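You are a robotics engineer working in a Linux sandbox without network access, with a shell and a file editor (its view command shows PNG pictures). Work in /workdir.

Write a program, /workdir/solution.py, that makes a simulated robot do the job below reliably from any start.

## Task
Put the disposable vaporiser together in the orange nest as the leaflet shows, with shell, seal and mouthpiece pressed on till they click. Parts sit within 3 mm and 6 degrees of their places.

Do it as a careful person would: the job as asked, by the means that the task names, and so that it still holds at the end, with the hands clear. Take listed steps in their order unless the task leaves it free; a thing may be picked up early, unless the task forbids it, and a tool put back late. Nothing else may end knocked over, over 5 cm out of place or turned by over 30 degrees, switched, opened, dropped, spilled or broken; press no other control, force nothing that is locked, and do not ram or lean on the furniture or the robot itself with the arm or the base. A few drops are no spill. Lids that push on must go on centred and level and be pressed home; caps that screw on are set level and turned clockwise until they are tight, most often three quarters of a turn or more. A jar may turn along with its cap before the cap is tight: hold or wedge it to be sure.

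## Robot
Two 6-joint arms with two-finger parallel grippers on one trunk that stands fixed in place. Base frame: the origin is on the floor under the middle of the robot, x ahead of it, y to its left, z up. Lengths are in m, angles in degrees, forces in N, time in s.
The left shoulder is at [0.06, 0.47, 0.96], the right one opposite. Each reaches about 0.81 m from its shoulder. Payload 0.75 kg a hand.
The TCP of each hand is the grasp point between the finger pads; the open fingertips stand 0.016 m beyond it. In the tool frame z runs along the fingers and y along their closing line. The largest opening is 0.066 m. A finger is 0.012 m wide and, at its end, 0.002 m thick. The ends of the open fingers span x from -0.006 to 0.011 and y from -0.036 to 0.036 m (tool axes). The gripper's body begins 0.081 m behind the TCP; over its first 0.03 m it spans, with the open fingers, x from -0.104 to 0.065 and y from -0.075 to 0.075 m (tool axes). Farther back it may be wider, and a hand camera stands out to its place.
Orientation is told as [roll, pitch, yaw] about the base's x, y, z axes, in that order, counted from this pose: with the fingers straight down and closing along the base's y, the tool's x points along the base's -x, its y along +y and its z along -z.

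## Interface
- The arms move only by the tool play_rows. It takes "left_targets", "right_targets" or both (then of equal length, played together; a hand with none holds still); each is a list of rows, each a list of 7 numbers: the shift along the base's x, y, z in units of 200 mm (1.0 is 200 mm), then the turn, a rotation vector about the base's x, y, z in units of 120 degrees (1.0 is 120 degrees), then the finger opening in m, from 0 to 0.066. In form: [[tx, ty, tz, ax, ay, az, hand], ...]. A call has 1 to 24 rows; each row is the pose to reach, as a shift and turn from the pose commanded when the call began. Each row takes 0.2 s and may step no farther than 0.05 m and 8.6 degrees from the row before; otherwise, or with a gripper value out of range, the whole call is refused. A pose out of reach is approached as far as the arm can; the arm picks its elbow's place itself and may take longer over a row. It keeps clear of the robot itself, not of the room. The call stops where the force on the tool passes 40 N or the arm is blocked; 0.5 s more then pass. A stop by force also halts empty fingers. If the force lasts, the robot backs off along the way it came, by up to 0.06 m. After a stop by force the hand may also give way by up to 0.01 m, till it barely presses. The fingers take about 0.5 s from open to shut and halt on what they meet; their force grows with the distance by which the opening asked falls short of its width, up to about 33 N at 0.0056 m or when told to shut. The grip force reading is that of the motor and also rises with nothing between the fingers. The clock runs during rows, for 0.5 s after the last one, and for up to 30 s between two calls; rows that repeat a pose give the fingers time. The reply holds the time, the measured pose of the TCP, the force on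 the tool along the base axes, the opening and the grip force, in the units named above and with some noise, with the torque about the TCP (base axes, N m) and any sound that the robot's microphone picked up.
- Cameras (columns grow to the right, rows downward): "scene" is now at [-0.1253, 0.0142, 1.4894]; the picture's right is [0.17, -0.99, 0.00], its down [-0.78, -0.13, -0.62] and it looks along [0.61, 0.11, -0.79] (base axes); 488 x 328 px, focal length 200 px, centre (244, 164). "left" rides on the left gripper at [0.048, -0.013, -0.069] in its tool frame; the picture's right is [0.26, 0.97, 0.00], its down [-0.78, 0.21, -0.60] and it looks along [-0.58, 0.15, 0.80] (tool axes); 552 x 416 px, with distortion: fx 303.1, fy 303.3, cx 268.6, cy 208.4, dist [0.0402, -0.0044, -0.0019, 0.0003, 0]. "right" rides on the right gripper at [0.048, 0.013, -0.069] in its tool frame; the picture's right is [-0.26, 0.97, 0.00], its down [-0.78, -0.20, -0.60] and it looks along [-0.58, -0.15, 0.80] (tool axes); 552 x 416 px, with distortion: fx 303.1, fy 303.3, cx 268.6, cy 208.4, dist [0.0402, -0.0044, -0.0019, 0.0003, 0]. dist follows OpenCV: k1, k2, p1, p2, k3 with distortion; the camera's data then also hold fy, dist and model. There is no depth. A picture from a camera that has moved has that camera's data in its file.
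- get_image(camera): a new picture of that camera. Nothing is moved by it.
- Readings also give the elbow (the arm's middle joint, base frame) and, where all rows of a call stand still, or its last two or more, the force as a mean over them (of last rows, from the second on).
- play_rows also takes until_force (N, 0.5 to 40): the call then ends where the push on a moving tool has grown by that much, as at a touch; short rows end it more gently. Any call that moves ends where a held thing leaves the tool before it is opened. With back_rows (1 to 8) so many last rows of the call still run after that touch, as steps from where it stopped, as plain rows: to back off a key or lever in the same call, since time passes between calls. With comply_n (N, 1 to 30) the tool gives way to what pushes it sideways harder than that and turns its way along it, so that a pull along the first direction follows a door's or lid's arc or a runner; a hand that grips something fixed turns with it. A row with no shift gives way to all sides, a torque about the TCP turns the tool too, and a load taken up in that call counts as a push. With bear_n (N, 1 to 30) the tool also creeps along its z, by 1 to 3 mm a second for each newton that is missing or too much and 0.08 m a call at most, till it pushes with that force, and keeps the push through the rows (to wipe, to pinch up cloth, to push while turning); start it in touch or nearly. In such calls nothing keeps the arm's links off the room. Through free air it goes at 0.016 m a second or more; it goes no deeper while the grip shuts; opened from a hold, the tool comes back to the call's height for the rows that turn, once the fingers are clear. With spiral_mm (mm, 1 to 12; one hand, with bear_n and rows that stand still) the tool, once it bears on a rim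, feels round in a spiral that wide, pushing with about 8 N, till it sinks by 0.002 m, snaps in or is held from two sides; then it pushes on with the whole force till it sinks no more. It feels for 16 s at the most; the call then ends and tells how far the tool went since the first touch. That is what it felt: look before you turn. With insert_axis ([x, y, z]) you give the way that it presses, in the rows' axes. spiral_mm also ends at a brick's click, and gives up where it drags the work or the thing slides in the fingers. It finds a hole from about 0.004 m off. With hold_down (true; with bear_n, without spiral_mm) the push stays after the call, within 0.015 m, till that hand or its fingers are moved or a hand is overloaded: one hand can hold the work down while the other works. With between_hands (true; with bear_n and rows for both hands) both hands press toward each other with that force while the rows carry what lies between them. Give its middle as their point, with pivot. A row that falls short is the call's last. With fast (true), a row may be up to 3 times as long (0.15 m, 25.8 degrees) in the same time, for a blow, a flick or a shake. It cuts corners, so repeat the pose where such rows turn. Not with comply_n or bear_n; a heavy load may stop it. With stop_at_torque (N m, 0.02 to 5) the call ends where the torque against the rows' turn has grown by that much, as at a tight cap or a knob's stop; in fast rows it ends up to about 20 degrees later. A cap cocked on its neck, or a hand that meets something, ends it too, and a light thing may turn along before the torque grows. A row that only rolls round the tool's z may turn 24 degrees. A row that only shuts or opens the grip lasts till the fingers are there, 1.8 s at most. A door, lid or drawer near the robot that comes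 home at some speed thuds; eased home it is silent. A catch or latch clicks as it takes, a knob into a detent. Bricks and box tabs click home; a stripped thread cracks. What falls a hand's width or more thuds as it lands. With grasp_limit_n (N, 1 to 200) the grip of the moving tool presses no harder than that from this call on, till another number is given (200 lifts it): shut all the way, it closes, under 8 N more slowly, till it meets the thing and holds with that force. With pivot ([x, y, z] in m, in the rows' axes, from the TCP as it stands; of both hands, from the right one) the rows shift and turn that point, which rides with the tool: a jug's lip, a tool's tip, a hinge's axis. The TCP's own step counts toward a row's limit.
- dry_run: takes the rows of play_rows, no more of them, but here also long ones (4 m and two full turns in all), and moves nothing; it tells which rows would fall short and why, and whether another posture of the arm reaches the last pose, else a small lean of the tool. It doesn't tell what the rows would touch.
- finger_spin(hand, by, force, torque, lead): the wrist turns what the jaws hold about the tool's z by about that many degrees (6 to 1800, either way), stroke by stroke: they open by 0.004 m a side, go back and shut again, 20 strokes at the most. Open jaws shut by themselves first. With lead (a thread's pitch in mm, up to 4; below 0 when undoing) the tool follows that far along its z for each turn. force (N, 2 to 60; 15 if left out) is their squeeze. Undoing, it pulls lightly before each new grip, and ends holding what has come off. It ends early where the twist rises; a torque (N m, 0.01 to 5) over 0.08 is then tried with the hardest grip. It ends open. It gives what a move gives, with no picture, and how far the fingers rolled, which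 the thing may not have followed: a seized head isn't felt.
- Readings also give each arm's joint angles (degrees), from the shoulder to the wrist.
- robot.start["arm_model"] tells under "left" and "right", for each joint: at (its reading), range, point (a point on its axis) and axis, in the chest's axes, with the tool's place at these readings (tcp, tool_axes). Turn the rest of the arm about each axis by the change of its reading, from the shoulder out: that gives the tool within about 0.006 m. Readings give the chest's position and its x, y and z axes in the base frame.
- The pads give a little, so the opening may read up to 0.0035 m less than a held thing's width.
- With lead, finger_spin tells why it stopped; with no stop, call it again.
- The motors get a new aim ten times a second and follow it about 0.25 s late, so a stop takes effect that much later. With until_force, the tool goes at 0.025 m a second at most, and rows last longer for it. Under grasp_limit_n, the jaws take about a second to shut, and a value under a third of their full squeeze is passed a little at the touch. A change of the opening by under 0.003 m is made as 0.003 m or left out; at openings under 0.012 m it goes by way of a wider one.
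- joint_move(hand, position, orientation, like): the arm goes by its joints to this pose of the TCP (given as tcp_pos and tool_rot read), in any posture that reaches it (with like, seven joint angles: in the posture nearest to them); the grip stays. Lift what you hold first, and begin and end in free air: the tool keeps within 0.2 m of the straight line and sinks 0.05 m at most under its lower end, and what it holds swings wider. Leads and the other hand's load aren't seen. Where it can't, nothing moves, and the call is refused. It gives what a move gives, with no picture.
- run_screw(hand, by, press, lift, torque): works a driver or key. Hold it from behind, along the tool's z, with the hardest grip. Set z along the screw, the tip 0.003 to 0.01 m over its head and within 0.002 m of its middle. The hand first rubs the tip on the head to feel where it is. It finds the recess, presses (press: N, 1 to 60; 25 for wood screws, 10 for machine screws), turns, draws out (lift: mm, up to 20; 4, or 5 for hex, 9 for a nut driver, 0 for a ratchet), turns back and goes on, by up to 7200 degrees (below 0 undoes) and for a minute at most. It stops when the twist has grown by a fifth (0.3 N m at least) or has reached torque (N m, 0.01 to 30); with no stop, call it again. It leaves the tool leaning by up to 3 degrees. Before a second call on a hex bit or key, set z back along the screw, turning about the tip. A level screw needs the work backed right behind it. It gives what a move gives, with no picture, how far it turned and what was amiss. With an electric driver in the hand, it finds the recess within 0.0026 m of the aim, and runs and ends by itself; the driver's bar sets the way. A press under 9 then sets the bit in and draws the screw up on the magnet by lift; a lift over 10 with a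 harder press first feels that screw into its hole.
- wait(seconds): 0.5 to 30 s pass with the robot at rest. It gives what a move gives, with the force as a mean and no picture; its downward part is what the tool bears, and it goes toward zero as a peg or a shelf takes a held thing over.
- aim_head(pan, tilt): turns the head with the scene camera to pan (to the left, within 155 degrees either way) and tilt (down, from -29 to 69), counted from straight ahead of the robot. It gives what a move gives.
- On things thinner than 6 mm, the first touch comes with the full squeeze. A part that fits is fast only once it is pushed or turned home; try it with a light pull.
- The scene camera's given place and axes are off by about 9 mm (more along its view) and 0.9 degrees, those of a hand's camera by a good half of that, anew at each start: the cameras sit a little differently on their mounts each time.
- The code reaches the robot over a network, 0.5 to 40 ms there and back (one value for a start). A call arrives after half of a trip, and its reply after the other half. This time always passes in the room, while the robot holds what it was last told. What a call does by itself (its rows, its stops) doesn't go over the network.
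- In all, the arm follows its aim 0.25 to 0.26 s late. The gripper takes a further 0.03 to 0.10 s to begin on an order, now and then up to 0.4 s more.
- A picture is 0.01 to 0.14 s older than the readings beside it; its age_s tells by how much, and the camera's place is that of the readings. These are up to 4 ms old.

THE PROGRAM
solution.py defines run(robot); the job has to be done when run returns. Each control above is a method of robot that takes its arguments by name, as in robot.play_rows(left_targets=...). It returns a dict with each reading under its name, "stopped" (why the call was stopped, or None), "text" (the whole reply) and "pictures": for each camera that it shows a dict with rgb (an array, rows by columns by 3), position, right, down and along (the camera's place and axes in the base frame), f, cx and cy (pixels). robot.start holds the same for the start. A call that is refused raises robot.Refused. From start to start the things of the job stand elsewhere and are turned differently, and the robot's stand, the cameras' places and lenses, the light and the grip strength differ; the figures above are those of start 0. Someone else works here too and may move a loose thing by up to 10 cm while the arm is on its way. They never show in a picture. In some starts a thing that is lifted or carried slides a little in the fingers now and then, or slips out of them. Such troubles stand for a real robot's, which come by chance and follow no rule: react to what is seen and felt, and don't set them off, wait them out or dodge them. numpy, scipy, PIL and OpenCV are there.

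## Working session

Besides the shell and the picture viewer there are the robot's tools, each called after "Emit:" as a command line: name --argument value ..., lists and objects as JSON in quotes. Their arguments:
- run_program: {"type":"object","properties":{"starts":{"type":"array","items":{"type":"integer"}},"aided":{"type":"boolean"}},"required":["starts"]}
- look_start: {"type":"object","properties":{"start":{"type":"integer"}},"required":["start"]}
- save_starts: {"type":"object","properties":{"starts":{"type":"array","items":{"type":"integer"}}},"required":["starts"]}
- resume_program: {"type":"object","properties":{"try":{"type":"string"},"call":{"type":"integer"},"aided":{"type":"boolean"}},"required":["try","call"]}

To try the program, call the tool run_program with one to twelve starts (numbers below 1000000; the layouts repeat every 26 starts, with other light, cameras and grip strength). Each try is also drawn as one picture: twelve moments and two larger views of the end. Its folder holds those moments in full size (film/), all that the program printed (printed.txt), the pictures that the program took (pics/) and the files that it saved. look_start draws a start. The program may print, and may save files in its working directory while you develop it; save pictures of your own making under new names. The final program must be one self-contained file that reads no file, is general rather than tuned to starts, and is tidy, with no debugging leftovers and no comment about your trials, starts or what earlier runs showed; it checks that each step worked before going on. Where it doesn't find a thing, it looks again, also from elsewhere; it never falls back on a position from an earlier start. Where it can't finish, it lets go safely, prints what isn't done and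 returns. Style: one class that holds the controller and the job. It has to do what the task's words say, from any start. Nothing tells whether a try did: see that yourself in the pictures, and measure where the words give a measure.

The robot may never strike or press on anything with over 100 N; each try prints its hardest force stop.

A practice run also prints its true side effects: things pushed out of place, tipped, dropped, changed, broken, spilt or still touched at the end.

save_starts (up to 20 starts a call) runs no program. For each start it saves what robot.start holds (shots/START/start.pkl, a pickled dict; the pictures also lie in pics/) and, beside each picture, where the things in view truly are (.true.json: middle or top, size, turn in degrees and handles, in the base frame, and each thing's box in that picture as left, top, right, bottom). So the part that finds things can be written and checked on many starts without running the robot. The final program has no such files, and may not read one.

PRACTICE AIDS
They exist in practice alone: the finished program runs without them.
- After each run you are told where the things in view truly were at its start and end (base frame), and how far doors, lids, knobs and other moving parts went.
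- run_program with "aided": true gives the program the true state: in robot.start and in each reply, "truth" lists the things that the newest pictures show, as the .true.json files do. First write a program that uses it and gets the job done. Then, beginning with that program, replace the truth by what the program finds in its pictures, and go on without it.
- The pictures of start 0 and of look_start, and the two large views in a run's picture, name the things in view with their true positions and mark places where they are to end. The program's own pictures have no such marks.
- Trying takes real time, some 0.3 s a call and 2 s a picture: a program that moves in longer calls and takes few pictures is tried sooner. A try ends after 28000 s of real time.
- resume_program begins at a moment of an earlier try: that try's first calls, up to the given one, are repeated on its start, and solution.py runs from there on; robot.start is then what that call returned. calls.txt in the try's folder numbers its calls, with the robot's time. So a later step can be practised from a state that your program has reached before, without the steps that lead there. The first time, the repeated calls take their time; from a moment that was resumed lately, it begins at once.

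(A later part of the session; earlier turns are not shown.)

```bash
cd /workdir && cat src/a_head.py src/b_shapes.py src/c_vision.py
```

```text
"""Put a disposable vaporiser together in its orange nest.

The arms are soft and their readings are off, so the job is steered by the hand cameras. Edge
models of the nest, the fingers and the parts are fitted to each picture, and one Kalman filter
learns from these fits both the arms' errors and where the parts are, on the bench or in a hand.
A planner picks arm and grasp for each part, with a stop on the bench where no single grasp will do.

Poses are 4 x 4 matrices in metres. The station frame has its origin on the bench under the middle
of the nest, x away from the robot and z up. A part's frame lies in its middle, with x along its
width, y through its thickness and z toward the mouthpiece.
"""
import re
from itertools import accumulate, product
from types import SimpleNamespace as Record

import cv2
import numpy as np
from numpy.linalg import inv, norm
from scipy.spatial.transform import Rotation

MM, DEG = 1e-3, np.pi / 180
X, Y, Z = range(3)


# ---------------------------------------------------------------- poses

def shift(x=0., y=0., z=0.):
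    """Pure translation; like most helpers here it also takes arrays."""
    place = np.stack(np.broadcast_arrays(x, y, z), -1)
    pose = np.tile(np.eye(4), place.shape[:-1] + (1, 1))
    pose[..., :3, 3] = place
    return pose


def spin(axis, angle):
    """Pure rotation about one of the axes."""
    pose, i, j = shift(np.zeros(np.shape(angle))), (axis + 1) % 3, (axis + 2) % 3
    pose[..., i, i] = pose[..., j, j] = np.cos(angle)
    pose[..., j, i], pose[..., i, j] = np.sin(angle), -np.sin(angle)
    return pose


def nudge(pose, step):
    """Shift a pose by step[:3] and turn it about its own origin by the rotation vector step[3:]."""
    step = np.array(step, float)
    turn = Rotation.from_rotvec(step[..., 3:]).as_matrix() @ pose[..., :3, :3]
    moved = shift(*np.moveaxis(pose[..., :3, 3] + step[..., :3], -1, 0))
    moved[..., :3, :3] = turn
    return moved


def between(a, b):
    """The step that nudges pose a onto pose b."""
    turn = Rotation.from_matrix(b[..., :3, :3] @ np.swapaxes(a[..., :3, :3], -1, -2))
    return np.concatenate([b[..., :3, 3] - a[..., :3, 3], turn.as_rotvec()], -1)


def carry(pose, points):
    return points @ np.swapaxes(pose[..., :3, :3], -1, -2) + pose[..., None, :3, 3]


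def spread(mm, degrees):
    """Standard deviations of a step."""
    return np.r_[np.ones(3) * mm * MM, np.ones(3) * degrees * DEG]


# ---------------------------------------------------------------- the arms

SIDE = {'left': -1, 'right': 1}
SHOULDER = {hand: shift(.06, -.47 * side, .96) for hand, side in SIDE.items()}
MOUNT = {hand: shift(.0478, .0127 * side, -.0686) @ spin(Z, (14.85 * side - 90) * DEG)
         @ spin(X, 36.63 * DEG) @ spin(Z, np.pi) for hand, side in SIDE.items()}
TOOL_DOWN = spin(Y, np.pi)
UPPER_ARM, ELBOW_OFFSET, FOREARM, HAND_LENGTH = .3, .06, .3, .1997
JOINT_RANGE = np.array([[-100, -70, 26, -150, 14, -165], [100, 66, 160, 150, 120, 165]]) * DEG
JOINT_STIFFNESS = np.array([43., 265, 227, 10, 37, 10])


def links(hand, q):
    """Frames of the six links, the last at the TCP, relative to the shoulder."""
    q, side = np.moveaxis(q, -1, 0), SIDE[hand]
    return list(accumulate([
        spin(Z, side * q[0]), spin(Y, q[1]), shift(ELBOW_OFFSET, 0, UPPER_ARM) @ spin(Y, q[2]),
        shift(z=FOREARM) @ spin(Z, side * q[3]), spin(Y, q[4]),
        spin(Z, side * q[5]) @ shift(z=HAND_LENGTH)], np.matmul))


def joints_for(hand, pose):
    """Joint angles for a tool pose relative to the shoulder; a pose too far off gives a straight arm."""
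    x, y, z = np.moveaxis(pose[..., :3, 3] - HAND_LENGTH * pose[..., :3, Z], -1, 0)
    upper, lean = np.hypot(ELBOW_OFFSET, UPPER_ARM), np.arctan2(ELBOW_OFFSET, UPPER_ARM)
    bend = np.arccos(np.clip((x * x + y * y + z * z - upper ** 2 - FOREARM ** 2) / (2 * upper * FOREARM), -1, 1))
    waist, elbow, side = np.arctan2(y, x), bend + lean, SIDE[hand]
    shoulder = (np.arctan2(np.hypot(x, y), z) - lean
                - np.arctan2(FOREARM * np.sin(bend), upper + FOREARM * np.cos(bend)))
    m = spin(Y, -shoulder - elbow) @ spin(Z, -waist) @ pose
    return np.stack([side * waist, shoulder, elbow, side * np.arctan2(m[..., 1, 2], m[..., 0, 2]),
                     np.arccos(np.clip(m[..., 2, 2], -1, 1)), side * np.arctan2(m[..., 2, 1], -m[..., 2, 0])], -1)


def joint_margin(q):
    return np.minimum(q - JOINT_RANGE[0], JOINT_RANGE[1] - q).min(-1)


def joint_torques(hand, frames, point, force, upto=6):
    """Torques that a force on a point of link number upto puts on the joints."""
    side, torques = SIDE[hand], []
    for k, (axis, sign) in enumerate([(Z, side), (Y, 1), (Y, 1), (Z, side), (Y, 1), (Z, side)]):
        moment = np.cross(point - frames[k][..., :3, 3], force)
        torques.append(sign * (k < upto) * (moment * frames[k][..., :3, axis]).sum(-1))
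    return np.stack(torques, -1)


def gravity_torques(hand, q):
    frames = links(hand, q)
    masses = [(2, (.04, 0, .21), .8), (3, (0, 0, .15), .75), (6, (-.005, 0, -.115), .75)]
    return sum(joint_torques(hand, frames, (frames[link - 1] @ shift(*at))[..., :3, 3], [0, 0, -9.81 * kg], link)
               for link, at, kg in masses)


def joint_play(hand, q):
    """Middle and half width of the band in which friction leaves a joint off its command."""
    reach = norm(links(hand, q)[3][:2, 3])
    return (np.array([0, 3. * reach, .31, -.01, .03, .02]) * DEG,
            np.array([.14, .42 + 1.55 * reach, .31, .11, .19, .15]) * DEG)


# ---------------------------------------------------------------- shapes, given in millimetres

BENCH, DARK, WHITE, TEAL, YELLOW, ORANGE, GREY, ANY, OTHER = range(9)


def outline(x, y, z, radius=0., at=(0, 0)):
    """A level rectangle of half sizes x and y, with round corners if a radius is given."""
    angle = (np.arange(4)[:, None] + (np.linspace(0, 1, 5) if radius else .5)) * np.pi / 2
    u = np.array([[1], [-1], [-1], [1]]) * (x - radius) + radius * np.cos(angle)
    v = np.array([[1], [1], [-1], [-1]]) * (y - radius) + radius * np.sin(angle)
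    return np.c_[u.ravel() + at[0], v.ravel() + at[1], np.full(u.size, z)]


def oval(x, y, z, power=2., at=(0, 0), corners=16):
    angle = np.arange(corners) * 2 * np.pi / corners
    unit = np.c_[np.cos(angle), np.sin(angle)]
    return np.c_[np.sign(unit) * np.abs(unit) ** (2 / power) * [x, y] + at, np.full(corners, z)]


def loft(rings, colours, tube=False):
    """A solid through the rings as (corners, triangles, their colours); a tube has no lids."""
    n, count, corners = len(rings[0]), len(rings), np.vstack(rings)
    colours = list(colours) if np.ndim(colours) else [colours] * count
    i, faces, paint = np.arange(n), [], []
    j = (i + 1) % n
    for k in range(count - (not tube)):
        a, b = k * n, (k + 1) % count * n
        faces += [np.c_[a + i, a + j, b + j], np.c_[a + i, b + j, b + i]]
        paint += [colours[k]] * 2 * n
    if not tube:
        last, hub = (count - 1) * n, np.full(n, count * n)
        corners = np.vstack([corners, rings[0].mean(0), rings[-1].mean(0)])
        faces += [np.c_[j, i, hub], np.c_[last + i, last + j, hub + 1]]
        paint += [colours[0]] * n + [colours[-1]] * n
    faces = np.vstack(faces)
    return corners, faces if np.linalg.det(corners[faces]).sum() > 0 else faces[:, ::-1], paint


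def build(solids, origin=0.):
    """One mesh in metres, with the edges that can show in a picture."""
    first = np.cumsum([0] + [len(solid[0]) for solid in solids])
    corners = (np.vstack([solid[0] for solid in solids]) - [0, 0, origin]) * MM
    faces = np.vstack([solid[1] + k for solid, k in zip(solids, first)])
    colours = np.concatenate([solid[2] for solid in solids])
    a, b, c = np.moveaxis(corners[faces], 1, 0)
    normals = np.cross(b - a, c - a)
    normals /= norm(normals, axis=1, keepdims=True) + 1e-18
    beside = {}
    for face, triangle in enumerate(faces.tolist()):
        for k in range(3):
            beside.setdefault(tuple(sorted((triangle[k], triangle[k - 1]))), []).append(face)
    ends, sides = np.array(list(beside)), np.array(list(beside.values()))
    flatness = (normals[sides[:, 0]] * normals[sides[:, 1]]).sum(1)
    border = colours[sides[:, 0]] != colours[sides[:, 1]]
    keep = (flatness < .99999) | border
    return Record(corners=corners, faces=faces, colours=colours, normals=normals,
                  ends=ends[keep], sides=sides[keep], sharp=((flatness < .82) | border)[keep])


def fixture_mesh():
    """The nest and, beside it, the core's holder."""
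    holder = (-10, 130)
    solids = [loft([outline(24.8, 51.7, z) for z in (3.8, 6)], [ANY, WHITE]),
              loft([outline(14.9, 37.8, z, at=holder) for z in (2, 3.9)], [ANY, WHITE]),
              loft([outline(x, y, z, at=holder) for x, y, z in
                    [(14, 21.9, 3.9), (14, 21.9, 24), (8.4, 14.8, 24), (8.4, 14.8, 6)]], WHITE)]
    for side in (-1, 1):
        solids.append(loft([outline(20, 4.8 - cut, z, at=(0, side * (25.2 + cut)))
                            for cut, z in [(0, 6), (0, 22), (1, 24)]], ORANGE))
        solids += [loft([outline(3.5 - cut, 5.2, z, at=(front * (16.4 + cut), side * 15.2))
                         for cut, z in [(0, 6), (0, 22), (1, 24)]], ORANGE) for front in (-1, 1)]
        solids.append(loft([oval(4, 4, z, at=(0, 45 * side)) for z in (6, 8.8)], ANY))
        solids.append(loft([oval(4, 4, z, at=(holder[0], holder[1] + 31 * side)) for z in (3.9, 6.6)], ANY))
    return build(solids)


def finger_section(z):
    """Least and greatest x and y of a finger at height z of the tool, y counted from the pad."""
    back = 18.1 - z
    return -1.43 - .357 * back, 8.55 + .2 * back, .0975 * back, 1.74 + .438 * back


def finger_mesh(gap):
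    solids = []
    for side in (-1, 1):
        sections = [(finger_section(z), z) for z in (18.1, -22, -60)]
        solids.append(loft([outline((x1 - x0) / 2, (y1 - y0) / 2, z,
                                    at=((x0 + x1) / 2, side * (gap / MM + y0 + y1) / 2))
                            for (x0, x1, y0, y1), z in sections], DARK))
    return build(solids)


def walls(*rings):
    return [outline(x, y, z, radius) for x, y, radius, z in rings]


MESHES = {
    'fixture': fixture_mesh(),
    'end cap': build([loft(walls(
        (20, 12.25, 8.7, 0), (20, 12.25, 8.7, 5.9), (17.65, 9.73, 6.6, 5.9), (17.65, 9.73, 6.6, 14.6),
        (17.3, 9.4, 6.3, 16), (14.2, 7.6, 3.3, 16), (14.2, 7.6, 3.3, 6)), DARK)], 8),
    'core': build([
        loft(walls((14, 7.5, 2, 0), (14, 7.5, 2, 38)), DARK),
        loft([oval(15.85, 9.1, z, 2.7, corners=28) for z in (38, 41.5)], WHITE),
        loft([oval(15.85 - cut, 9.2 - cut, z, 2.7, corners=28) for cut, z in [(0, 41.5), (0, 69.8), (.5, 70.3)]],
             YELLOW),
        loft([oval(1, 1, z, corners=8) for z in (70.3, 80)], WHITE)], 40),
    'shell': build([loft(walls(*[(20, 12.4, 8.8, z) for z in (0, 68, 73, 78)],
                               *[(18.8, 11.2, 7.6, z) for z in (78, 0)]),
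                         [TEAL, WHITE, TEAL, TEAL, TEAL, TEAL], tube=True)], 39),
    'seal': build([
        loft(walls(*[(17.5 - cut, 10 - cut, 6.45 - cut, z) for cut, z in
                     [(2.1, 0), (0, 3.1), (0, 5), (2.3, 8.1), (0, 11.2), (0, 11.9), (1, 17.3)]]), WHITE),
        loft([oval(r, r, z) for r, z in [(4.8, 17.3), (4.8, 21), (2.4, 21), (2.4, 17.4)]],
             [WHITE, WHITE, DARK, DARK])], 10.5),
    'mouthpiece': build([loft(walls(
        (18.6, 10.9, 7.3, 13), (18.6, 10.9, 7.3, 0), (20, 12.35, 8.7, 0), (20, 12.55, 8.7, 15.8),
        (19.06, 10.8, 6.8, 18.3), (11.9, 6.2, 5.4, 25.8), (11, 4.75, 4.3, 35.25), (10.5, 4.3, 3.8, 36)), DARK)], 18),
}


# ---------------------------------------------------------------- pictures
# A scene maps names to (mesh, pose in the camera's frame).

def develop(shot, tint):
    """Undistort a picture and tell for each pixel how well it matches each colour."""
    f, (height, width) = shot['f'], shot['rgb'].shape[:2]
    lens = np.array([[f, 0, shot['cx']], [0, shot.get('fy', f), shot['cy']], [0, 0, 1]])
    ideal = np.array([[f, 0, shot['cx']], [0, f, shot['cy']], [0, 0, 1]])
    maps = cv2.initUndistortRectifyMap(lens, np.array(shot.get('dist', np.zeros(5)), float), None, ideal,
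                                       (width, height), cv2.CV_32FC1)
    rgb = cv2.remap(shot['rgb'] / np.float32(tint), *maps, cv2.INTER_CUBIC, borderMode=cv2.BORDER_REPLICATE)
    rgb = cv2.GaussianBlur(rgb.clip(0, 250), (0, 0), .7)
    red, blue = (np.log((rgb[..., k] + 6) / (rgb[..., 1] + 6)) for k in (0, 2))
    bright = rgb.max(2)

    def over(value, limit, softness):
        return .5 + .5 * np.tanh((value - limit) / softness)

    grey = over(red, -.2, .08) * over(.22, red, .06) * over(blue, -.25, .08)
    teal = over(-.25, red, .12) * over(blue, -.02, .035)
    match = [over(-.17, red, .08) * (1 - teal), grey * over(105, bright, 30), grey * over(bright, 80, 24), teal,
             over(red, -.12, .08) * over(.26, red, .06) * over(-.24, blue, .08),
             over(red, .22, .06) * over(-.3 * red, blue, .08), grey * over(bright, 45, 20), np.full_like(red, .5)]
    return Record(f=f, centre=ideal[:2, 2], size=np.array([width, height]), rgb=rgb, match=np.float32(match))


def project(picture, points):
    return points[..., :2] / np.maximum(points[..., 2:], MM) * picture.f + picture.centre


def rays(picture, pixels):
    return np.c_[(pixels - picture.centre) / picture.f, np.ones(len(pixels))]


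def cast(scene, directions):
    """Depth, name, colour and surface normal of what each ray meets first."""
    low, high = directions[:, :2].min(0), directions[:, :2].max(0)
    planes, names, colours, normals = [], [], [], []
    for name, (mesh, pose) in scene.items():
        t = carry(pose, mesh.corners)[mesh.faces]
        flat = t[..., :2] / np.maximum(t[..., 2:], MM)
        sides = np.cross(t[:, [1, 2, 0]], t[:, [2, 0, 1]])
        volume = (sides[:, 0] * t[:, 0]).sum(1)
        k = (volume < -1e-13) & (flat.max(1) > low).all(1) & (flat.min(1) < high).all(1) & (t[..., Z].max(1) > 0)
        planes.append(sides[k] / volume[k, None, None])
        names += [name] * k.sum()
        colours.append(mesh.colours[k])
        normals.append(mesh.normals[k] @ pose[:3, :3].T)
    planes, directions = np.float32(np.concatenate(planes + [np.zeros((1, 3, 3))])), np.float32(directions.T)
    a, b, c = (planes[:, k] @ directions for k in range(3))
    nearness = np.where((a >= 0) & (b >= 0) & (c >= 0), a + b + c, 0)
    nearness[-1] = 1e-3
    hit = nearness.argmax(0)
    return (1 / nearness[hit, np.arange(len(hit))], np.array(names + ['bench'])[hit],
            np.concatenate(colours + [[BENCH]])[hit], np.vstack(normals + [np.zeros(3)])[hit])


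def visible_edges(picture, scene, name, camera):
    """Points on those edges of a body that ought to show, with the colours on their two sides."""
    mesh, pose = scene[name]
    corners = carry(pose, mesh.corners)
    facing = (((mesh.normals @ pose[:3, :3].T) * corners[mesh.faces[:, 0]]).sum(1) < 0)[mesh.sides]
    ends = corners[mesh.ends[(facing[:, 0] != facing[:, 1]) | (mesh.sharp & facing[:, 0])]]
    ends = ends[ends[..., Z].min(1) > .01]
    along = np.diff(project(picture, ends), axis=1)[:, 0]
    length = norm(along, axis=1) + 1e-9
    marks = np.arange(1, length.sum(), np.clip(length.sum() / 500, 2, 6))
    edge = np.searchsorted(np.cumsum(length), marks)
    rest = ((np.cumsum(length)[edge] - marks) / length[edge])[:, None]
    weights = np.c_[rest, 1 - rest] / ends[edge, :, Z]
    points = (ends[edge] * weights[..., None]).sum(1) / weights.sum(1, keepdims=True)
    pixels, across = project(picture, points), (along / length[:, None])[edge, ::-1] * [1, -1]
    inside = (pixels > 4).all(1) & (pixels < picture.size - 5).all(1)
    if inside.sum() < 20:
        return None
    points, pixels, across = points[inside], pixels[inside], across[inside]
    probes = np.vstack([pixels + step * across for step in (-2.2, -.3, 0, .3, 2.2)])
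    depth, names, colour, normal = cast(scene, rays(picture, probes))
    sight = rays(picture, probes) @ camera[:3, :3].T
    ahead = camera[X, 3] - camera[Z, 3] * sight[:, X] / np.minimum(sight[:, Z], -1e-6)
    colour[(colour == BENCH) & ((ahead < BENCH_FRONT) | (ahead > BENCH_BACK))] = OTHER
    depth, names, colour, light = (value.reshape(5, -1) for value in (depth, names, colour, normal @ camera[Z, :3]))
    fold = light[3] - light[1]
    shaded = (np.abs(fold) > .25) & (np.abs(light[0] - light[1]) < .25) & (np.abs(light[3] - light[4]) < .25)
    k = ((depth[1:4].max(0) > points[:, Z] - .4 * MM) & (depth[2] > points[:, Z] - .6 * MM)
         & (names[[1, 3]] == name).any(0) & (colour[0] == colour[1]) & (colour[3] == colour[4])
         & ((colour[0] != colour[4]) | shaded))
    if name == 'fingers':
        k &= (carry(inv(pose), points)[:, Z] > -18 * MM) & (colour[0] != colour[4])
    if k.sum() < 20:
        return None
    colour[(colour == WHITE) & (light < .6) & (colour[0] != colour[4])] = GREY
    points, across = points[k], across[k]
    pull = np.c_[across, -(across * points[:, :2]).sum(1) / points[:, Z]] * picture.f / points[:, 2:]
    return Record(pixels=pixels[k], across=across, before=colour[0, k], after=colour[4, k], fold=fold[k],
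                  rate=np.c_[pull, np.cross(points - pose[:3, 3], pull)])


def edge_candidates(picture, edges, radius):
    """For each edge point, the offsets and merits of the best steps in the picture across it."""
    def read(image, pixels):
        return cv2.remap(image, np.float32(pixels), None, cv2.INTER_LINEAR, borderMode=cv2.BORDER_REPLICATE)

    offsets = np.arange(-radius - 2, radius + 2.1, .5)
    line = edges.pixels[:, None] + offsets[:, None] * edges.across[:, None]
    along = edges.across[:, None, ::-1] * [1, -1]
    profile = np.mean([read(picture.rgb, line + k * along) for k in (-1.2, 0, 1.2)], 0)
    change = profile[:, 4:-2] - profile[:, 2:-4]
    slope = norm(change, axis=2)
    left, here, right = slope[:, :-2], slope[:, 1:-1], slope[:, 2:]
    peak = (here > left) & (here >= right)
    offsets = offsets[4:-4] + peak * .25 * (left - right) / np.minimum(left - 2 * here + right, -1e-6)
    match, point = np.array([read(layer, line) for layer in picture.match]), np.arange(len(line))
    match = np.concatenate([match, [.4 - .4 * match[np.minimum(edges.before, edges.after), point]]])
    agree = (match[edges.before, point, :-8] + .12) * (match[edges.after, point, 8:] + .12)
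    plain = (edges.before == edges.after)[:, None]
    agree *= ~plain | (change[:, 1:-1].sum(2) * edges.fold[:, None] > 0)
    here = here * np.where(plain & (edges.before == DARK)[:, None], 2, 1)
    merit = peak * np.clip((here - 1.5) / 9, 0, 1) * np.minimum(2 * agree, 1) * (1 - .4 * np.exp(-here / 25))
    best = np.argsort(-merit, axis=1)[:, :5]
    return np.take_along_axis(offsets, best, 1), np.take_along_axis(merit, best, 1)


def paint(picture, scene):
    """The colour that each pixel ought to have."""
    triangles, colours = [], []
    for mesh, pose in scene.values():
        t = carry(pose, mesh.corners)[mesh.faces]
        k = (((mesh.normals @ pose[:3, :3].T) * t[:, 0]).sum(1) < 0) & (t[..., Z].min(1) > .005)
        triangles.append(t[k])
        colours.append(mesh.colours[k])
    triangles, colours = np.concatenate(triangles), np.concatenate(colours)
    pixels = np.int32(np.round(project(picture, triangles) * 16))
    image = np.zeros(picture.size[::-1], np.uint8)
    for k in np.lexsort((-norm(triangles.mean(1), axis=1), colours == ORANGE)):
        cv2.fillConvexPoly(image, pixels[k], int(colours[k]), shift=4)
    return image


def slide(picture, scene, name, radius):
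    """The shift in pixels at which a body's colours fit the picture best, and how well."""
    colours = paint(picture, {name: scene[name]})
    near = cv2.dilate(np.uint8(colours > 0), np.ones((9, 9), np.uint8))
    x, y, width, height = cv2.boundingRect(near)
    if not width:
        return np.zeros(2), 0.
    hidden = np.zeros_like(near, bool) if name == 'fingers' else paint(picture, {'fingers': scene['fingers']}) > 0
    colours, near, score = colours[y:y + height, x:x + width], near[y:y + height, x:x + width] > 0, 0
    for colour in np.unique(colours):
        layer = picture.match[colour] if colour else 1 - picture.match[colours[near & (colours > 0)].max()]
        layer = np.pad(np.where(hidden, .4, layer), radius, constant_values=.4)
        score += cv2.matchTemplate(np.float32(layer[y:y + height + 2 * radius, x:x + width + 2 * radius]),
                                   np.float32(near & (colours == colour)), cv2.TM_CCORR)
    row, column = np.unravel_index(score.argmax(), score.shape)
    return np.array([column, row]) - radius, score.max() / near.sum()


def fit(picture, scene, name, covariance, camera):
    """Fit a body's edges to the picture, near its pose in the scene."""
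    mesh, expected = scene[name]
    prior, step, random = inv(covariance), np.zeros(6), np.random.default_rng(0)
    edges = visible_edges(picture, scene, name, camera)
    unseen = Record(points=0, quality=0., merit=0., surprise=0.)
    if edges is None:
        return unseen
    stages = [(14, (4, 3, 2, 2, 1.5), 50), (8, (2.5, 2, 1.5, 1, 1), 25), (4, (1.5, 1, 1), 8), (3, (1, .8, .8), 1)]
    blur = np.mean((edges.rate @ covariance * edges.rate).sum(1)) ** .5
    if blur > 4:
        moved, _ = slide(picture, scene, name, int(min(4 * blur, 110)))
        step = np.linalg.solve(edges.rate.T @ edges.rate / 50 + prior, edges.rate.T @ edges.across @ moved / 50)
        stages.insert(0, (28, (8, 6, 4, 3, 2, 2), 80))
    for radius, widths, tries in stages:
        edges = visible_edges(picture, {**scene, name: (mesh, nudge(expected, step))}, name, camera)
        if edges is None:
            return unseen
        offsets, merits = edge_candidates(picture, edges, radius)
        rate, trust = edges.rate, 1.2 * min(1, 200 / len(offsets))
        scatter = inv(prior + rate.T @ rate / len(rate) / (radius / 5) ** 2)
        moves = random.normal(size=(tries, 6)) @ np.linalg.cholesky(scatter).T
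        moves[0] = 0
        for width in widths:
            misses = offsets - (moves @ rate.T)[..., None]
            support = merits * np.exp(-.5 * (misses / width) ** 2)
            misses = np.take_along_axis(misses, support.argmax(2)[..., None], 2)[..., 0]
            support = support.max(2)
            weights = trust * support / width ** 2
            score = trust * support.sum(1) - .5 * ((step + moves) @ prior * (step + moves)).sum(1)
            information = rate.T * weights[:, None] @ rate
            gradient = weights * misses @ rate - (step + moves) @ prior
            moves += np.linalg.solve(information + prior, gradient[..., None])[..., 0]
        step = step + moves[score.argmax()]
    contrast = (edges.before != edges.after) * np.where(np.maximum(edges.before, edges.after) == OTHER, .4, 1)
    noise = inv(information[0] + np.diag(spread(200, 200) ** -2))
    return Record(pose=nudge(expected, step), beyond=noise @ prior @ step, noise=noise, points=contrast.sum(),
                  quality=(support[0] > .2) @ contrast / max(contrast.sum(), 20), merit=support[0].mean(),
                  surprise=(step @ prior @ step) ** .5)
```

```bash
cd /workdir && cat src/d_station.py src/e_job.py
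```

```text
# ---------------------------------------------------------------- the station and the parts

def box(x, y, z):
    """A box from its extents in millimetres, as (pose, half sizes)."""
    extent = np.array([x, y, z]) * MM
    return shift(*extent.mean(1)), np.diff(extent)[:, 0] / 2


FURNITURE = [box((86, 280), (0, 138), (0, 50)), box((76, 286), (-10, 147), (50, 88)),     # reject bin
             box((66, 260), (-388, -60), (0, 66)), box((80, 260), (-370, -80), (66, 94)),   # control panel
             box((255, 420), (-400, 150), (0, 450)),                                        # display, leaflet
             box((55, 240), (-620, -422), (0, 94)),                                         # tester
             box((200, 400), (185, 585), (0, 235))]                                         # drawers
ROBOT_DECK = box((-300, 192), (-700, 700), (790, 845))      # in the robot's frame
BENCH_FRONT, BENCH_BACK = -200 * MM, 70 * MM               # the clear strip of the bench
FIXTURE = [box((-25, 25), (-52, 52), (0, 8)), box((-25, 5), (92, 168), (0, 6)), box((-24, 4), (108, 152), (0, 24))]
FIXTURE += [box(x, side * np.array(y)[::side], (0, 24)) for side in (-1, 1)
            for x, y in [((-20, 20), (20.4, 30)), ((-20, -12.9), (10, 20.4)), ((12.9, 20), (10, 20.4))]]
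ACROSS = spin(Z, -90 * DEG)
CORE_IN_HOLDER = shift(-10 * MM, 130 * MM, 46 * MM) @ ACROSS


def part(colour, size, foot, rims, tilts, grips, press_gap=None):
    """A part that sits foot over the bench when home, having passed rims at these heights above that.

    It can rest at the tilts. A grip is (closing axis, width there, x and z of the spot, how far
    the fingertips reach past the spot); the hand may come to it from any side. A part that
    clicks home is pressed from above, by fingertips that stand press_gap apart on a diagonal.
    """
    grasps, widths, presses = [], [], []
    for (axis, width, x, z, past), lean, flip in product(grips, range(0, 360, 10), (0, np.pi)):
        grasps.append(shift(x * MM, 0, (z - size[Z] / 2) * MM) @ spin(Z, (axis == X) * np.pi / 2)
                      @ spin(Y, lean * DEG) @ TOOL_DOWN @ spin(Z, flip) @ shift(-2 * MM, 0, (past - 17) * MM))
        widths.append(width * MM)
    for diagonal, lean, flip in product((-40, 40), range(-30, 31, 5), (0, np.pi)):
        turn = spin(Z, diagonal * DEG) @ spin(Y, lean * DEG) @ TOOL_DOWN @ spin(Z, flip)
        tip = 3.5 - np.clip(20 * turn[Z, X], -3, 3)
        presses.append(shift(z=size[Z] / 2 * MM) @ turn @ shift(-tip * MM, 0, -17.5 * MM))
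    return Record(colour=colour, half=np.array(size) * MM / 2, rims=np.array(rims) * MM, tilts=tilts,
                  seat=shift(z=(foot + size[Z] / 2) * MM) @ ACROSS, grasps=np.array(grasps), widths=np.array(widths),
                  clicks=press_gap is not None, presses=np.array(presses), press_gap=(press_gap or 0) * MM)


PARTS = {
    'end cap': part(DARK, (40, 24.5, 16), 6, [18], (0,), [*((Y, 19.5, x, 13, 5) for x in (-3, 0, 3)), (X, 35.3, 0, 13, 5)]),
    'core': part(YELLOW, (32, 18.4, 80), 12, [10], (0, 87), [(Y, 18.4, 0, 59, 10), (X, 31.7, 0, 56, 4)]),
    'shell': part(TEAL, (40, 24.8, 78), 12.5, [76, 10], (90,), [(X, 40, 0, 60, 5), (X, 40, 0, 39, 7), (X, 40, 0, 20, 6), (Y, 24.8, 0, 66, 10)], 29),
    'seal': part(WHITE, (35, 20, 21), 83.5, [8], (0,), [(Y, 20, 0, 14, 4), (X, 35, 0, 14, 4)], 0),
    'mouthpiece': part(DARK, (40, 25, 36), 90.5, [11], (113,), [(X, 40, 0, 9, 5), (X, 23, 0, 30, 2), (Y, 25, 0, 11, 6)], 0),
}


def resting(name, tilt, x=0., y=0., yaw=0.):
    """A part's pose on the bench."""
    lean = spin(X, tilt * DEG)
    return shift(x, y, -carry(lean, MESHES[name].corners)[:, Z].min()) @ spin(Z, yaw) @ lean


def play_at_rest(name, pose, mm, degrees):
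    """Deviations for a part that lies loose: it is level, unless it may be propped up on the fixture."""
    below = carry(pose, box_points(PARTS[name].half)) * [1, 1, 0]
    propped = min(distance(below, *block).min() for block in FIXTURE) < 4 * MM
    height, tilt = (2.5, 3.5) if propped else (.3, .4)
    return spread(np.array([mm, mm, height]), np.array([tilt, tilt, degrees]))


def hand_model():
    """Points on the shut hand in the tool frame, the side to which each opens, and the room that it needs."""
    rows = []
    for z in (18, 14, 10, 6, 1, -5, -12, -20, -30, -42, -55, -68):
        x0, x1, y0, y1 = finger_section(max(z, -36))
        rows += [(x, side * y, z, side, max(0, -z - 5) / 12) for side in (-1, 1)
                 for x in np.linspace(min(x0, -3), x1 + 5 * (z < -36), 3) for y in (y0, y1 + 12 * (z < -60))]
    rail = product((-24, 0, 24), np.linspace(-75, 75, 11), (-81, -105))
    housing = product((-104, -78, -52), (-26, 0, 26), (-88, -112, -135))
    camera = product((38, 65), (-28, 0, 28), (-64, -92))
    rows += [(*point, 0, 5) for point in (*rail, *housing, *camera)]
    rows = np.array(rows + [(0, 0, z, 0, 45) for z in (-130, -165, -200)])
    return Record(points=rows[:, :3] * MM, opens=np.outer(rows[:, 3], [0, .5, 0]), room=rows[:, 4] * MM)


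HAND = hand_model()


def box_points(half):
    return np.array(list(product(*[(-h, 0, h) for h in half])))


def distance(points, pose, half):
    """How far points are outside of a box."""
    beyond = np.abs(carry(inv(pose), points)) - half
    return norm(np.maximum(beyond, 0), axis=-1) + np.minimum(beyond.max(-1), 0)


def clearance(points, room, boxes, enough=30 * MM):
    """The least free distance of each set of points from the bench and the boxes, counted up to enough."""
    flat, room = points.reshape(-1, 3), np.broadcast_to(room, points.shape[:-1]).ravel()
    underside = flat[:, Z] - room
    free = np.minimum(underside, enough)
    for pose, half in boxes:
        extent = np.abs(pose[:3, :3]) @ half + enough
        k = np.flatnonzero(underside < pose[Z, 3] + extent[Z])
        for axis in (Y, X):
            k = k[np.abs(flat[k, axis] - pose[axis, 3]) < extent[axis] + room[k]]
        free[k] = np.minimum(free[k], distance(flat[k], pose, half) - room[k])
    return free.reshape(points.shape[:-1]).min(-1)

# ---------------------------------------------------------------- the job

WIDE_OPEN = .066
TAKE_GAP, LEAVE_GAP = 13 * MM, 7 * MM       # how much wider than a part the fingers open
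HOVER = 45 * MM
STOP_COST = 2.5
PARKED = np.array([12, -22, 118, 0, 84, 12]) * DEG
SLIPPED = spread(np.array([3, .7, 3]), np.array([3, 8, 3]))
ARM_ERRORS = {'zero': np.full(6, 2 * DEG), 'sag': np.array([0, .1, .2, .8, .8, .8]) * DEG + 1e-6,
              'base': spread(5, .5), 'drift': spread(.6, .2), 'mount': spread(6.5, np.array([.4, .4, .5]))}


Stuck = type('Stuck', (Exception,), {})     # the job cannot go on
Hitch = type('Hitch', (Stuck,), {})         # a step went wrong and can be tried again


class VaporiserJob:
    def __init__(self, robot):
        self.robot, self.reading = robot, robot.start
        self.arms = {hand: Record(command=None, aim=None, trend=np.zeros(6), grip=WIDE_OPEN, tint=np.ones(3),
                                  looked_from=np.zeros(6), halted=False) for hand in SIDE}
        keys = [*product(SIDE, ARM_ERRORS), 'station', *PARTS]
        self.slot = {key: slice(6 * k, 6 * k + 6) for k, key in enumerate(keys)}
        self.state, self.covariance = np.zeros(6 * len(keys)), np.zeros((6 * len(keys),) * 2)
        for hand, kind in product(SIDE, ARM_ERRORS):
            self.restart((hand, kind), ARM_ERRORS[kind])
        self.anchor = {'station': shift(.47, .03, .76)}
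        self.holder, self.working, self.home, self.clicked = {}, None, [], False

    def call(self, control, **arguments):
        """Use one of the robot's controls, keeping its readings and listening for a part that clicks."""
        self.reading = {**self.reading, **getattr(self.robot, control)(**arguments)}
        for sound in re.findall(r'snap|click|pop', ' '.join(re.findall(r'heard:.*', self.reading['text']))):
            self.clicked = sound != 'pop'
        return self.reading

    # ---- what is believed

    def restart(self, key, deviations):
        slot = self.slot[key]
        self.state[slot] = self.covariance[slot] = self.covariance[:, slot] = 0
        self.covariance[slot, slot] = np.diag(deviations ** 2)

    def believe(self, name, pose, deviations, holder=None):
        """Take a part to be at this pose, in the station's frame or in that of its holder."""
        self.anchor[name], self.holder[name] = pose, holder
        self.restart(name, deviations)

    def doubt(self, key, deviations):
        self.covariance[self.slot[key], self.slot[key]] += np.diag(deviations ** 2)

    def local(self, name, state=None):
        return nudge(self.anchor[name], (self.state if state is None else state)[..., self.slot[name]])

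    def read_joints(self, hand):
        pose = shift(*self.reading[f'{hand}_tcp_pos'])
        pose[:3, :3] = Rotation.from_euler('xyz', self.reading[f'{hand}_tool_rot'], degrees=True).as_matrix()
        return joints_for(hand, inv(SHOULDER[hand]) @ pose @ TOOL_DOWN)

    def tool(self, hand, q=None, state=None):
        """Where the tool truly is when the joints read q."""
        q, state = self.read_joints(hand) if q is None else q, self.state if state is None else state
        zero, sag, base, drift = (state[..., self.slot[hand, kind]] for kind in ('zero', 'sag', 'base', 'drift'))
        reached = links(hand, q + zero + sag * gravity_torques(hand, q))[-1]
        return nudge(inv(self.local('station', state)) @ nudge(SHOULDER[hand], base) @ reached, drift)

    def joints(self, hand, pose):
        """What the joints have to read for the tool to be truly at this pose."""
        q = joints_for(hand, inv(SHOULDER[hand]) @ self.local('station') @ pose)
        for _ in range(3):
            q = joints_for(hand, links(hand, q)[-1] @ inv(self.tool(hand, q)) @ pose)
        return q

    def mount(self, hand, state=None):
        return nudge(MOUNT[hand], (self.state if state is None else state)[..., self.slot[hand, 'mount']])

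    def camera(self, hand, state=None):
        return self.tool(hand, state=state) @ self.mount(hand, state)

    def where(self, name, state=None):
        holder = self.holder[name]
        return self.tool(holder, state=state) @ self.local(name, state) if holder else self.local(name, state)

    def in_view(self, hand, name, state=None):
        if name == 'fingers':
            return inv(self.mount(hand, state))
        return inv(self.camera(hand, state)) @ (np.eye(4) if name == 'fixture' else self.where(name, state))

    def sensitivity(self, hand, name, state):
        """How a body's pose in the camera's frame changes with each number of the state."""
        poses = self.in_view(hand, name, np.vstack([state, state + 1e-6 * np.eye(len(state))]))
        return between(poses[0], poses[1:]).T / 1e-6

    # ---- seeing

    def snap(self, hand):
        arm, q, slot = self.arms[hand], self.read_joints(hand), self.slot[hand, 'drift']
        kept = .98 * np.exp(-norm(q - arm.looked_from))
        arm.looked_from = q
        self.state[slot] *= kept
        self.covariance[slot] *= kept
        self.covariance[:, slot] *= kept
        self.doubt((hand, 'drift'), ARM_ERRORS['drift'] * (1 - kept ** 2) ** .5)
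        return develop(self.call('get_image', camera=hand)['pictures'][hand], arm.tint)

    def scene(self, hand):
        meshes = {**MESHES, 'fingers': finger_mesh(self.reading[f'{hand}_finger_gap'])}
        return {name: (meshes[name], self.in_view(hand, name)) for name in ('fingers', 'fixture', *self.holder)}

    def match(self, hand, picture, name):
        rate = self.sensitivity(hand, name, self.state)
        covariance = rate @ self.covariance @ rate.T + np.diag(spread(.15, .1) ** 2)
        return fit(picture, self.scene(hand), name, covariance, self.camera(hand))

    def learn(self, hand, name, found):
        """Iterated Kalman update from one fit."""
        state, noise = self.state, found.noise + np.diag(spread(.1, .1 if name == 'fixture' else .3) ** 2)
        for _ in range(3):
            rate = self.sensitivity(hand, name, state)
            gain = self.covariance @ rate.T @ inv(rate @ self.covariance @ rate.T + noise)
            miss = between(self.in_view(hand, name, state), found.pose) + found.beyond
            state = self.state + gain @ (miss + rate @ (state - self.state))
        keep = np.eye(len(state)) - gain @ rate
        self.state, self.covariance = state, keep @ self.covariance @ keep.T + gain @ noise @ gain.T

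    def measure(self, hand, picture, name, slack=None):
        """Learn from a body's fit. With slack, a clearly better fit some way off means that it has moved."""
        found = self.match(hand, picture, name)
        if slack is not None:
            firm = self.covariance.copy()
            self.doubt(name, slack)
            moved = self.match(hand, picture, name)
            if moved.merit > 1.15 * found.merit + .02 and moved.quality > .45:
                found = moved
            else:
                self.covariance = firm
        good = found.quality > (.55 if name in ('fixture', 'fingers') else .4) and found.surprise < 7
        if good:
            self.learn(hand, name, found)
        return good

    def orient(self, hand):
        """Take a picture and learn from the landmarks in it where the camera is."""
        picture = self.snap(hand)
        for name in ['fixture'] + [name for name in ('core', 'shell') if name in self.home][-1:]:
            self.measure(hand, picture, name)
        return picture

    def look(self, hand, name):
        """Take a picture and tell whether a part was seen where expected, or near it."""
        self.doubt(name, spread(.15, .2))
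        slack = SLIPPED if self.holder[name] else play_at_rest(name, self.where(name), 7, 12)
        return self.measure(hand, self.orient(hand), name, slack)

    # ---- moving

    def play(self, hand, commands):
        """Run through joint commands."""
        arm, path = self.arms[hand], []
        for last, q in zip([arm.command, *commands], commands):
            step = between(*links(hand, np.array([last, q]))[-1])
            count = int(max(norm(step[:3]) / .04, norm(step[3:]) / (7.5 * DEG))) + 1
            path += list(np.linspace(last, q, count + 1)[1:])
        for first in range(0, len(path), 24):
            chunk = np.array(path[first:first + 24])
            steps = between(links(hand, arm.command)[-1], links(hand, chunk)[-1]) / spread(200, 120)
            rows = np.c_[steps, np.full(len(chunk), arm.grip)].tolist()
            stopped = self.call('play_rows', **{f'{hand}_targets': rows})['stopped']
            arm.command = chunk[-1]
            if stopped:
                arm.command, arm.aim, arm.halted = self.read_joints(hand), self.read_joints(hand), True
                raise Hitch(f'the {hand} arm was stopped')

    def follow(self, hand, path):
        """Make the joints pass through these readings, leading each by its friction."""
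        arm, commands = self.arms[hand], []
        for q in path:
            trend = np.clip(arm.trend + (q - arm.aim) / (.03 * DEG), -1, 1)
            middle, half = joint_play(hand, q)
            if np.abs(trend - arm.trend).max() > .5:
                commands.append(arm.aim - middle + trend * half)
            commands.append(q - middle + trend * half)
            arm.aim, arm.trend = q, trend
        self.play(hand, commands + commands[-1:] * 2)

    def take_command(self, hand):
        """Make the commanded pose known, by a joint move to where the arm already is."""
        arm, q = self.arms[hand], self.read_joints(hand)
        q = q - joint_play(hand, q)[0]
        pose = SHOULDER[hand] @ links(hand, q)[-1]
        angles = Rotation.from_matrix((pose @ TOOL_DOWN)[:3, :3]).as_euler('xyz', degrees=True)
        self.call('joint_move', hand=hand, position=pose[:3, 3].tolist(), orientation=angles.tolist(),
                  like=np.insert(q / DEG, 2, 0).tolist())
        arm.command, arm.aim, arm.trend, arm.halted = q, self.read_joints(hand), np.zeros(6), False

    def glide(self, hand, pose, stride=8 * MM):
        """Go straight to a pose."""
        start = self.tool(hand, self.arms[hand].aim)
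        step = between(start, pose)
        count = int(max(norm(step[:3]) / stride, norm(step[3:]) / (4 * DEG))) + 1
        path = self.joints(hand, nudge(start, np.linspace(0, 1, count + 1)[1:, None] * step))
        self.follow(hand, path)

    def settle(self, hand, pose, tolerance, tries=4):
        """Trim the aim till the tool is at the pose; height counts less."""
        for _ in range(tries):
            miss = between(self.tool(hand), pose)
            if norm(miss[:3] * [1, 1, .35]) < tolerance and norm(miss[3:]) < DEG:
                break
            self.glide(hand, nudge(self.tool(hand, self.arms[hand].aim), .7 * miss))

    def set_grip(self, hand, gap):
        arm = self.arms[hand]
        arm.grip = float(np.clip(gap, 0, WIDE_OPEN))
        self.play(hand, [arm.command] * 3)

    def obstacles(self, *skipped):
        deck = (inv(self.local('station')) @ ROBOT_DECK[0], ROBOT_DECK[1])
        return FURNITURE + FIXTURE + [deck] + [(self.where(name), PARTS[name].half) for name in self.holder
                                               if name not in skipped and not self.holder[name]]

    def held(self, hand):
        return next((name for name, holder in self.holder.items() if holder == hand), None)

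    def room_for(self, hand, poses):
        """The clearance of the hand, as it is now and with what it holds, at these tool poses."""
        points, room = HAND.points + HAND.opens * self.reading[f'{hand}_finger_gap'], HAND.room
        name = self.held(hand)
        if name:
            load = carry(self.local(name), box_points(PARTS[name].half))
            points, room = np.vstack([points, load]), np.r_[room, np.full(len(load), 2 * MM)]
        return clearance(carry(poses, points), room, self.obstacles())

    def travel(self, hand, goal):
        """Go to the joint readings goal, raising the arm on the way as far as it takes to stay clear."""
        if self.working not in (None, hand):
            self.park(self.working)
        self.working, start, routes = hand, self.arms[hand].aim, []
        for lift in np.array([0, 3, 6, 10, 15, 22]) * DEG:
            raised = np.array([0, -lift, 0, 0, 0, 0])
            corners = [start, start + raised, goal + raised, goal] if lift else [start, goal]
            path = np.vstack([np.linspace(a, b, int(norm((b - a) * [3, 3, 2.5, 1, 1.3, 1]) / (9 * DEG)) + 2)[1:]
                              for a, b in zip(corners, corners[1:])])
            room = self.room_for(hand, self.tool(hand, np.vstack([start, path])))
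            away = np.minimum(np.arange(len(room)), np.arange(len(room))[::-1])
            wanted = np.minimum(min(room[0], room[-1]) - MM + 4 * MM * away, 30 * MM)
            routes.append((min((room - wanted).min(), 0), -lift, path))
            if routes[-1][0] == 0:
                break
        self.follow(hand, max(routes, key=lambda route: route[:2])[2])

    def park(self, hand):
        self.travel(hand, PARKED)
        self.working = None

    def view(self, hand, target, distance, toward=(0, 0, -1), yaw=None):
        """Aim the hand's camera at a point from as near to the given direction as the arm allows."""
        lean, heading, roll = np.reshape(np.meshgrid([0, 12, 24, 36, 48], range(0, 360, 30), range(0, 360, 30)),
                                         (3, -1)) * DEG
        turns = spin(Z, heading) @ spin(Y, lean) @ spin(Z, roll - heading) @ TOOL_DOWN
        focus = self.mount(hand) @ shift(0, -.24 * distance, .97 * distance)
        poses = shift(*target) @ turns @ shift(*-focus[:3, 3])
        sight = (target - (poses @ self.mount(hand))[:, :3, 3]) / distance
        q = self.joints(hand, poses)
        cost = np.arccos(sight @ toward / norm(toward) * .999) + .08 * norm(q - self.arms[hand].aim, axis=1)
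        if yaw is not None:
            cost += 1 - np.cos(roll - yaw)
        cost[(joint_margin(q) < 4 * DEG) | (self.room_for(hand, poses) < 25 * MM)] = np.inf
        if cost.min() == np.inf:
            return False
        self.travel(hand, q[cost.argmin()])
        return True
```

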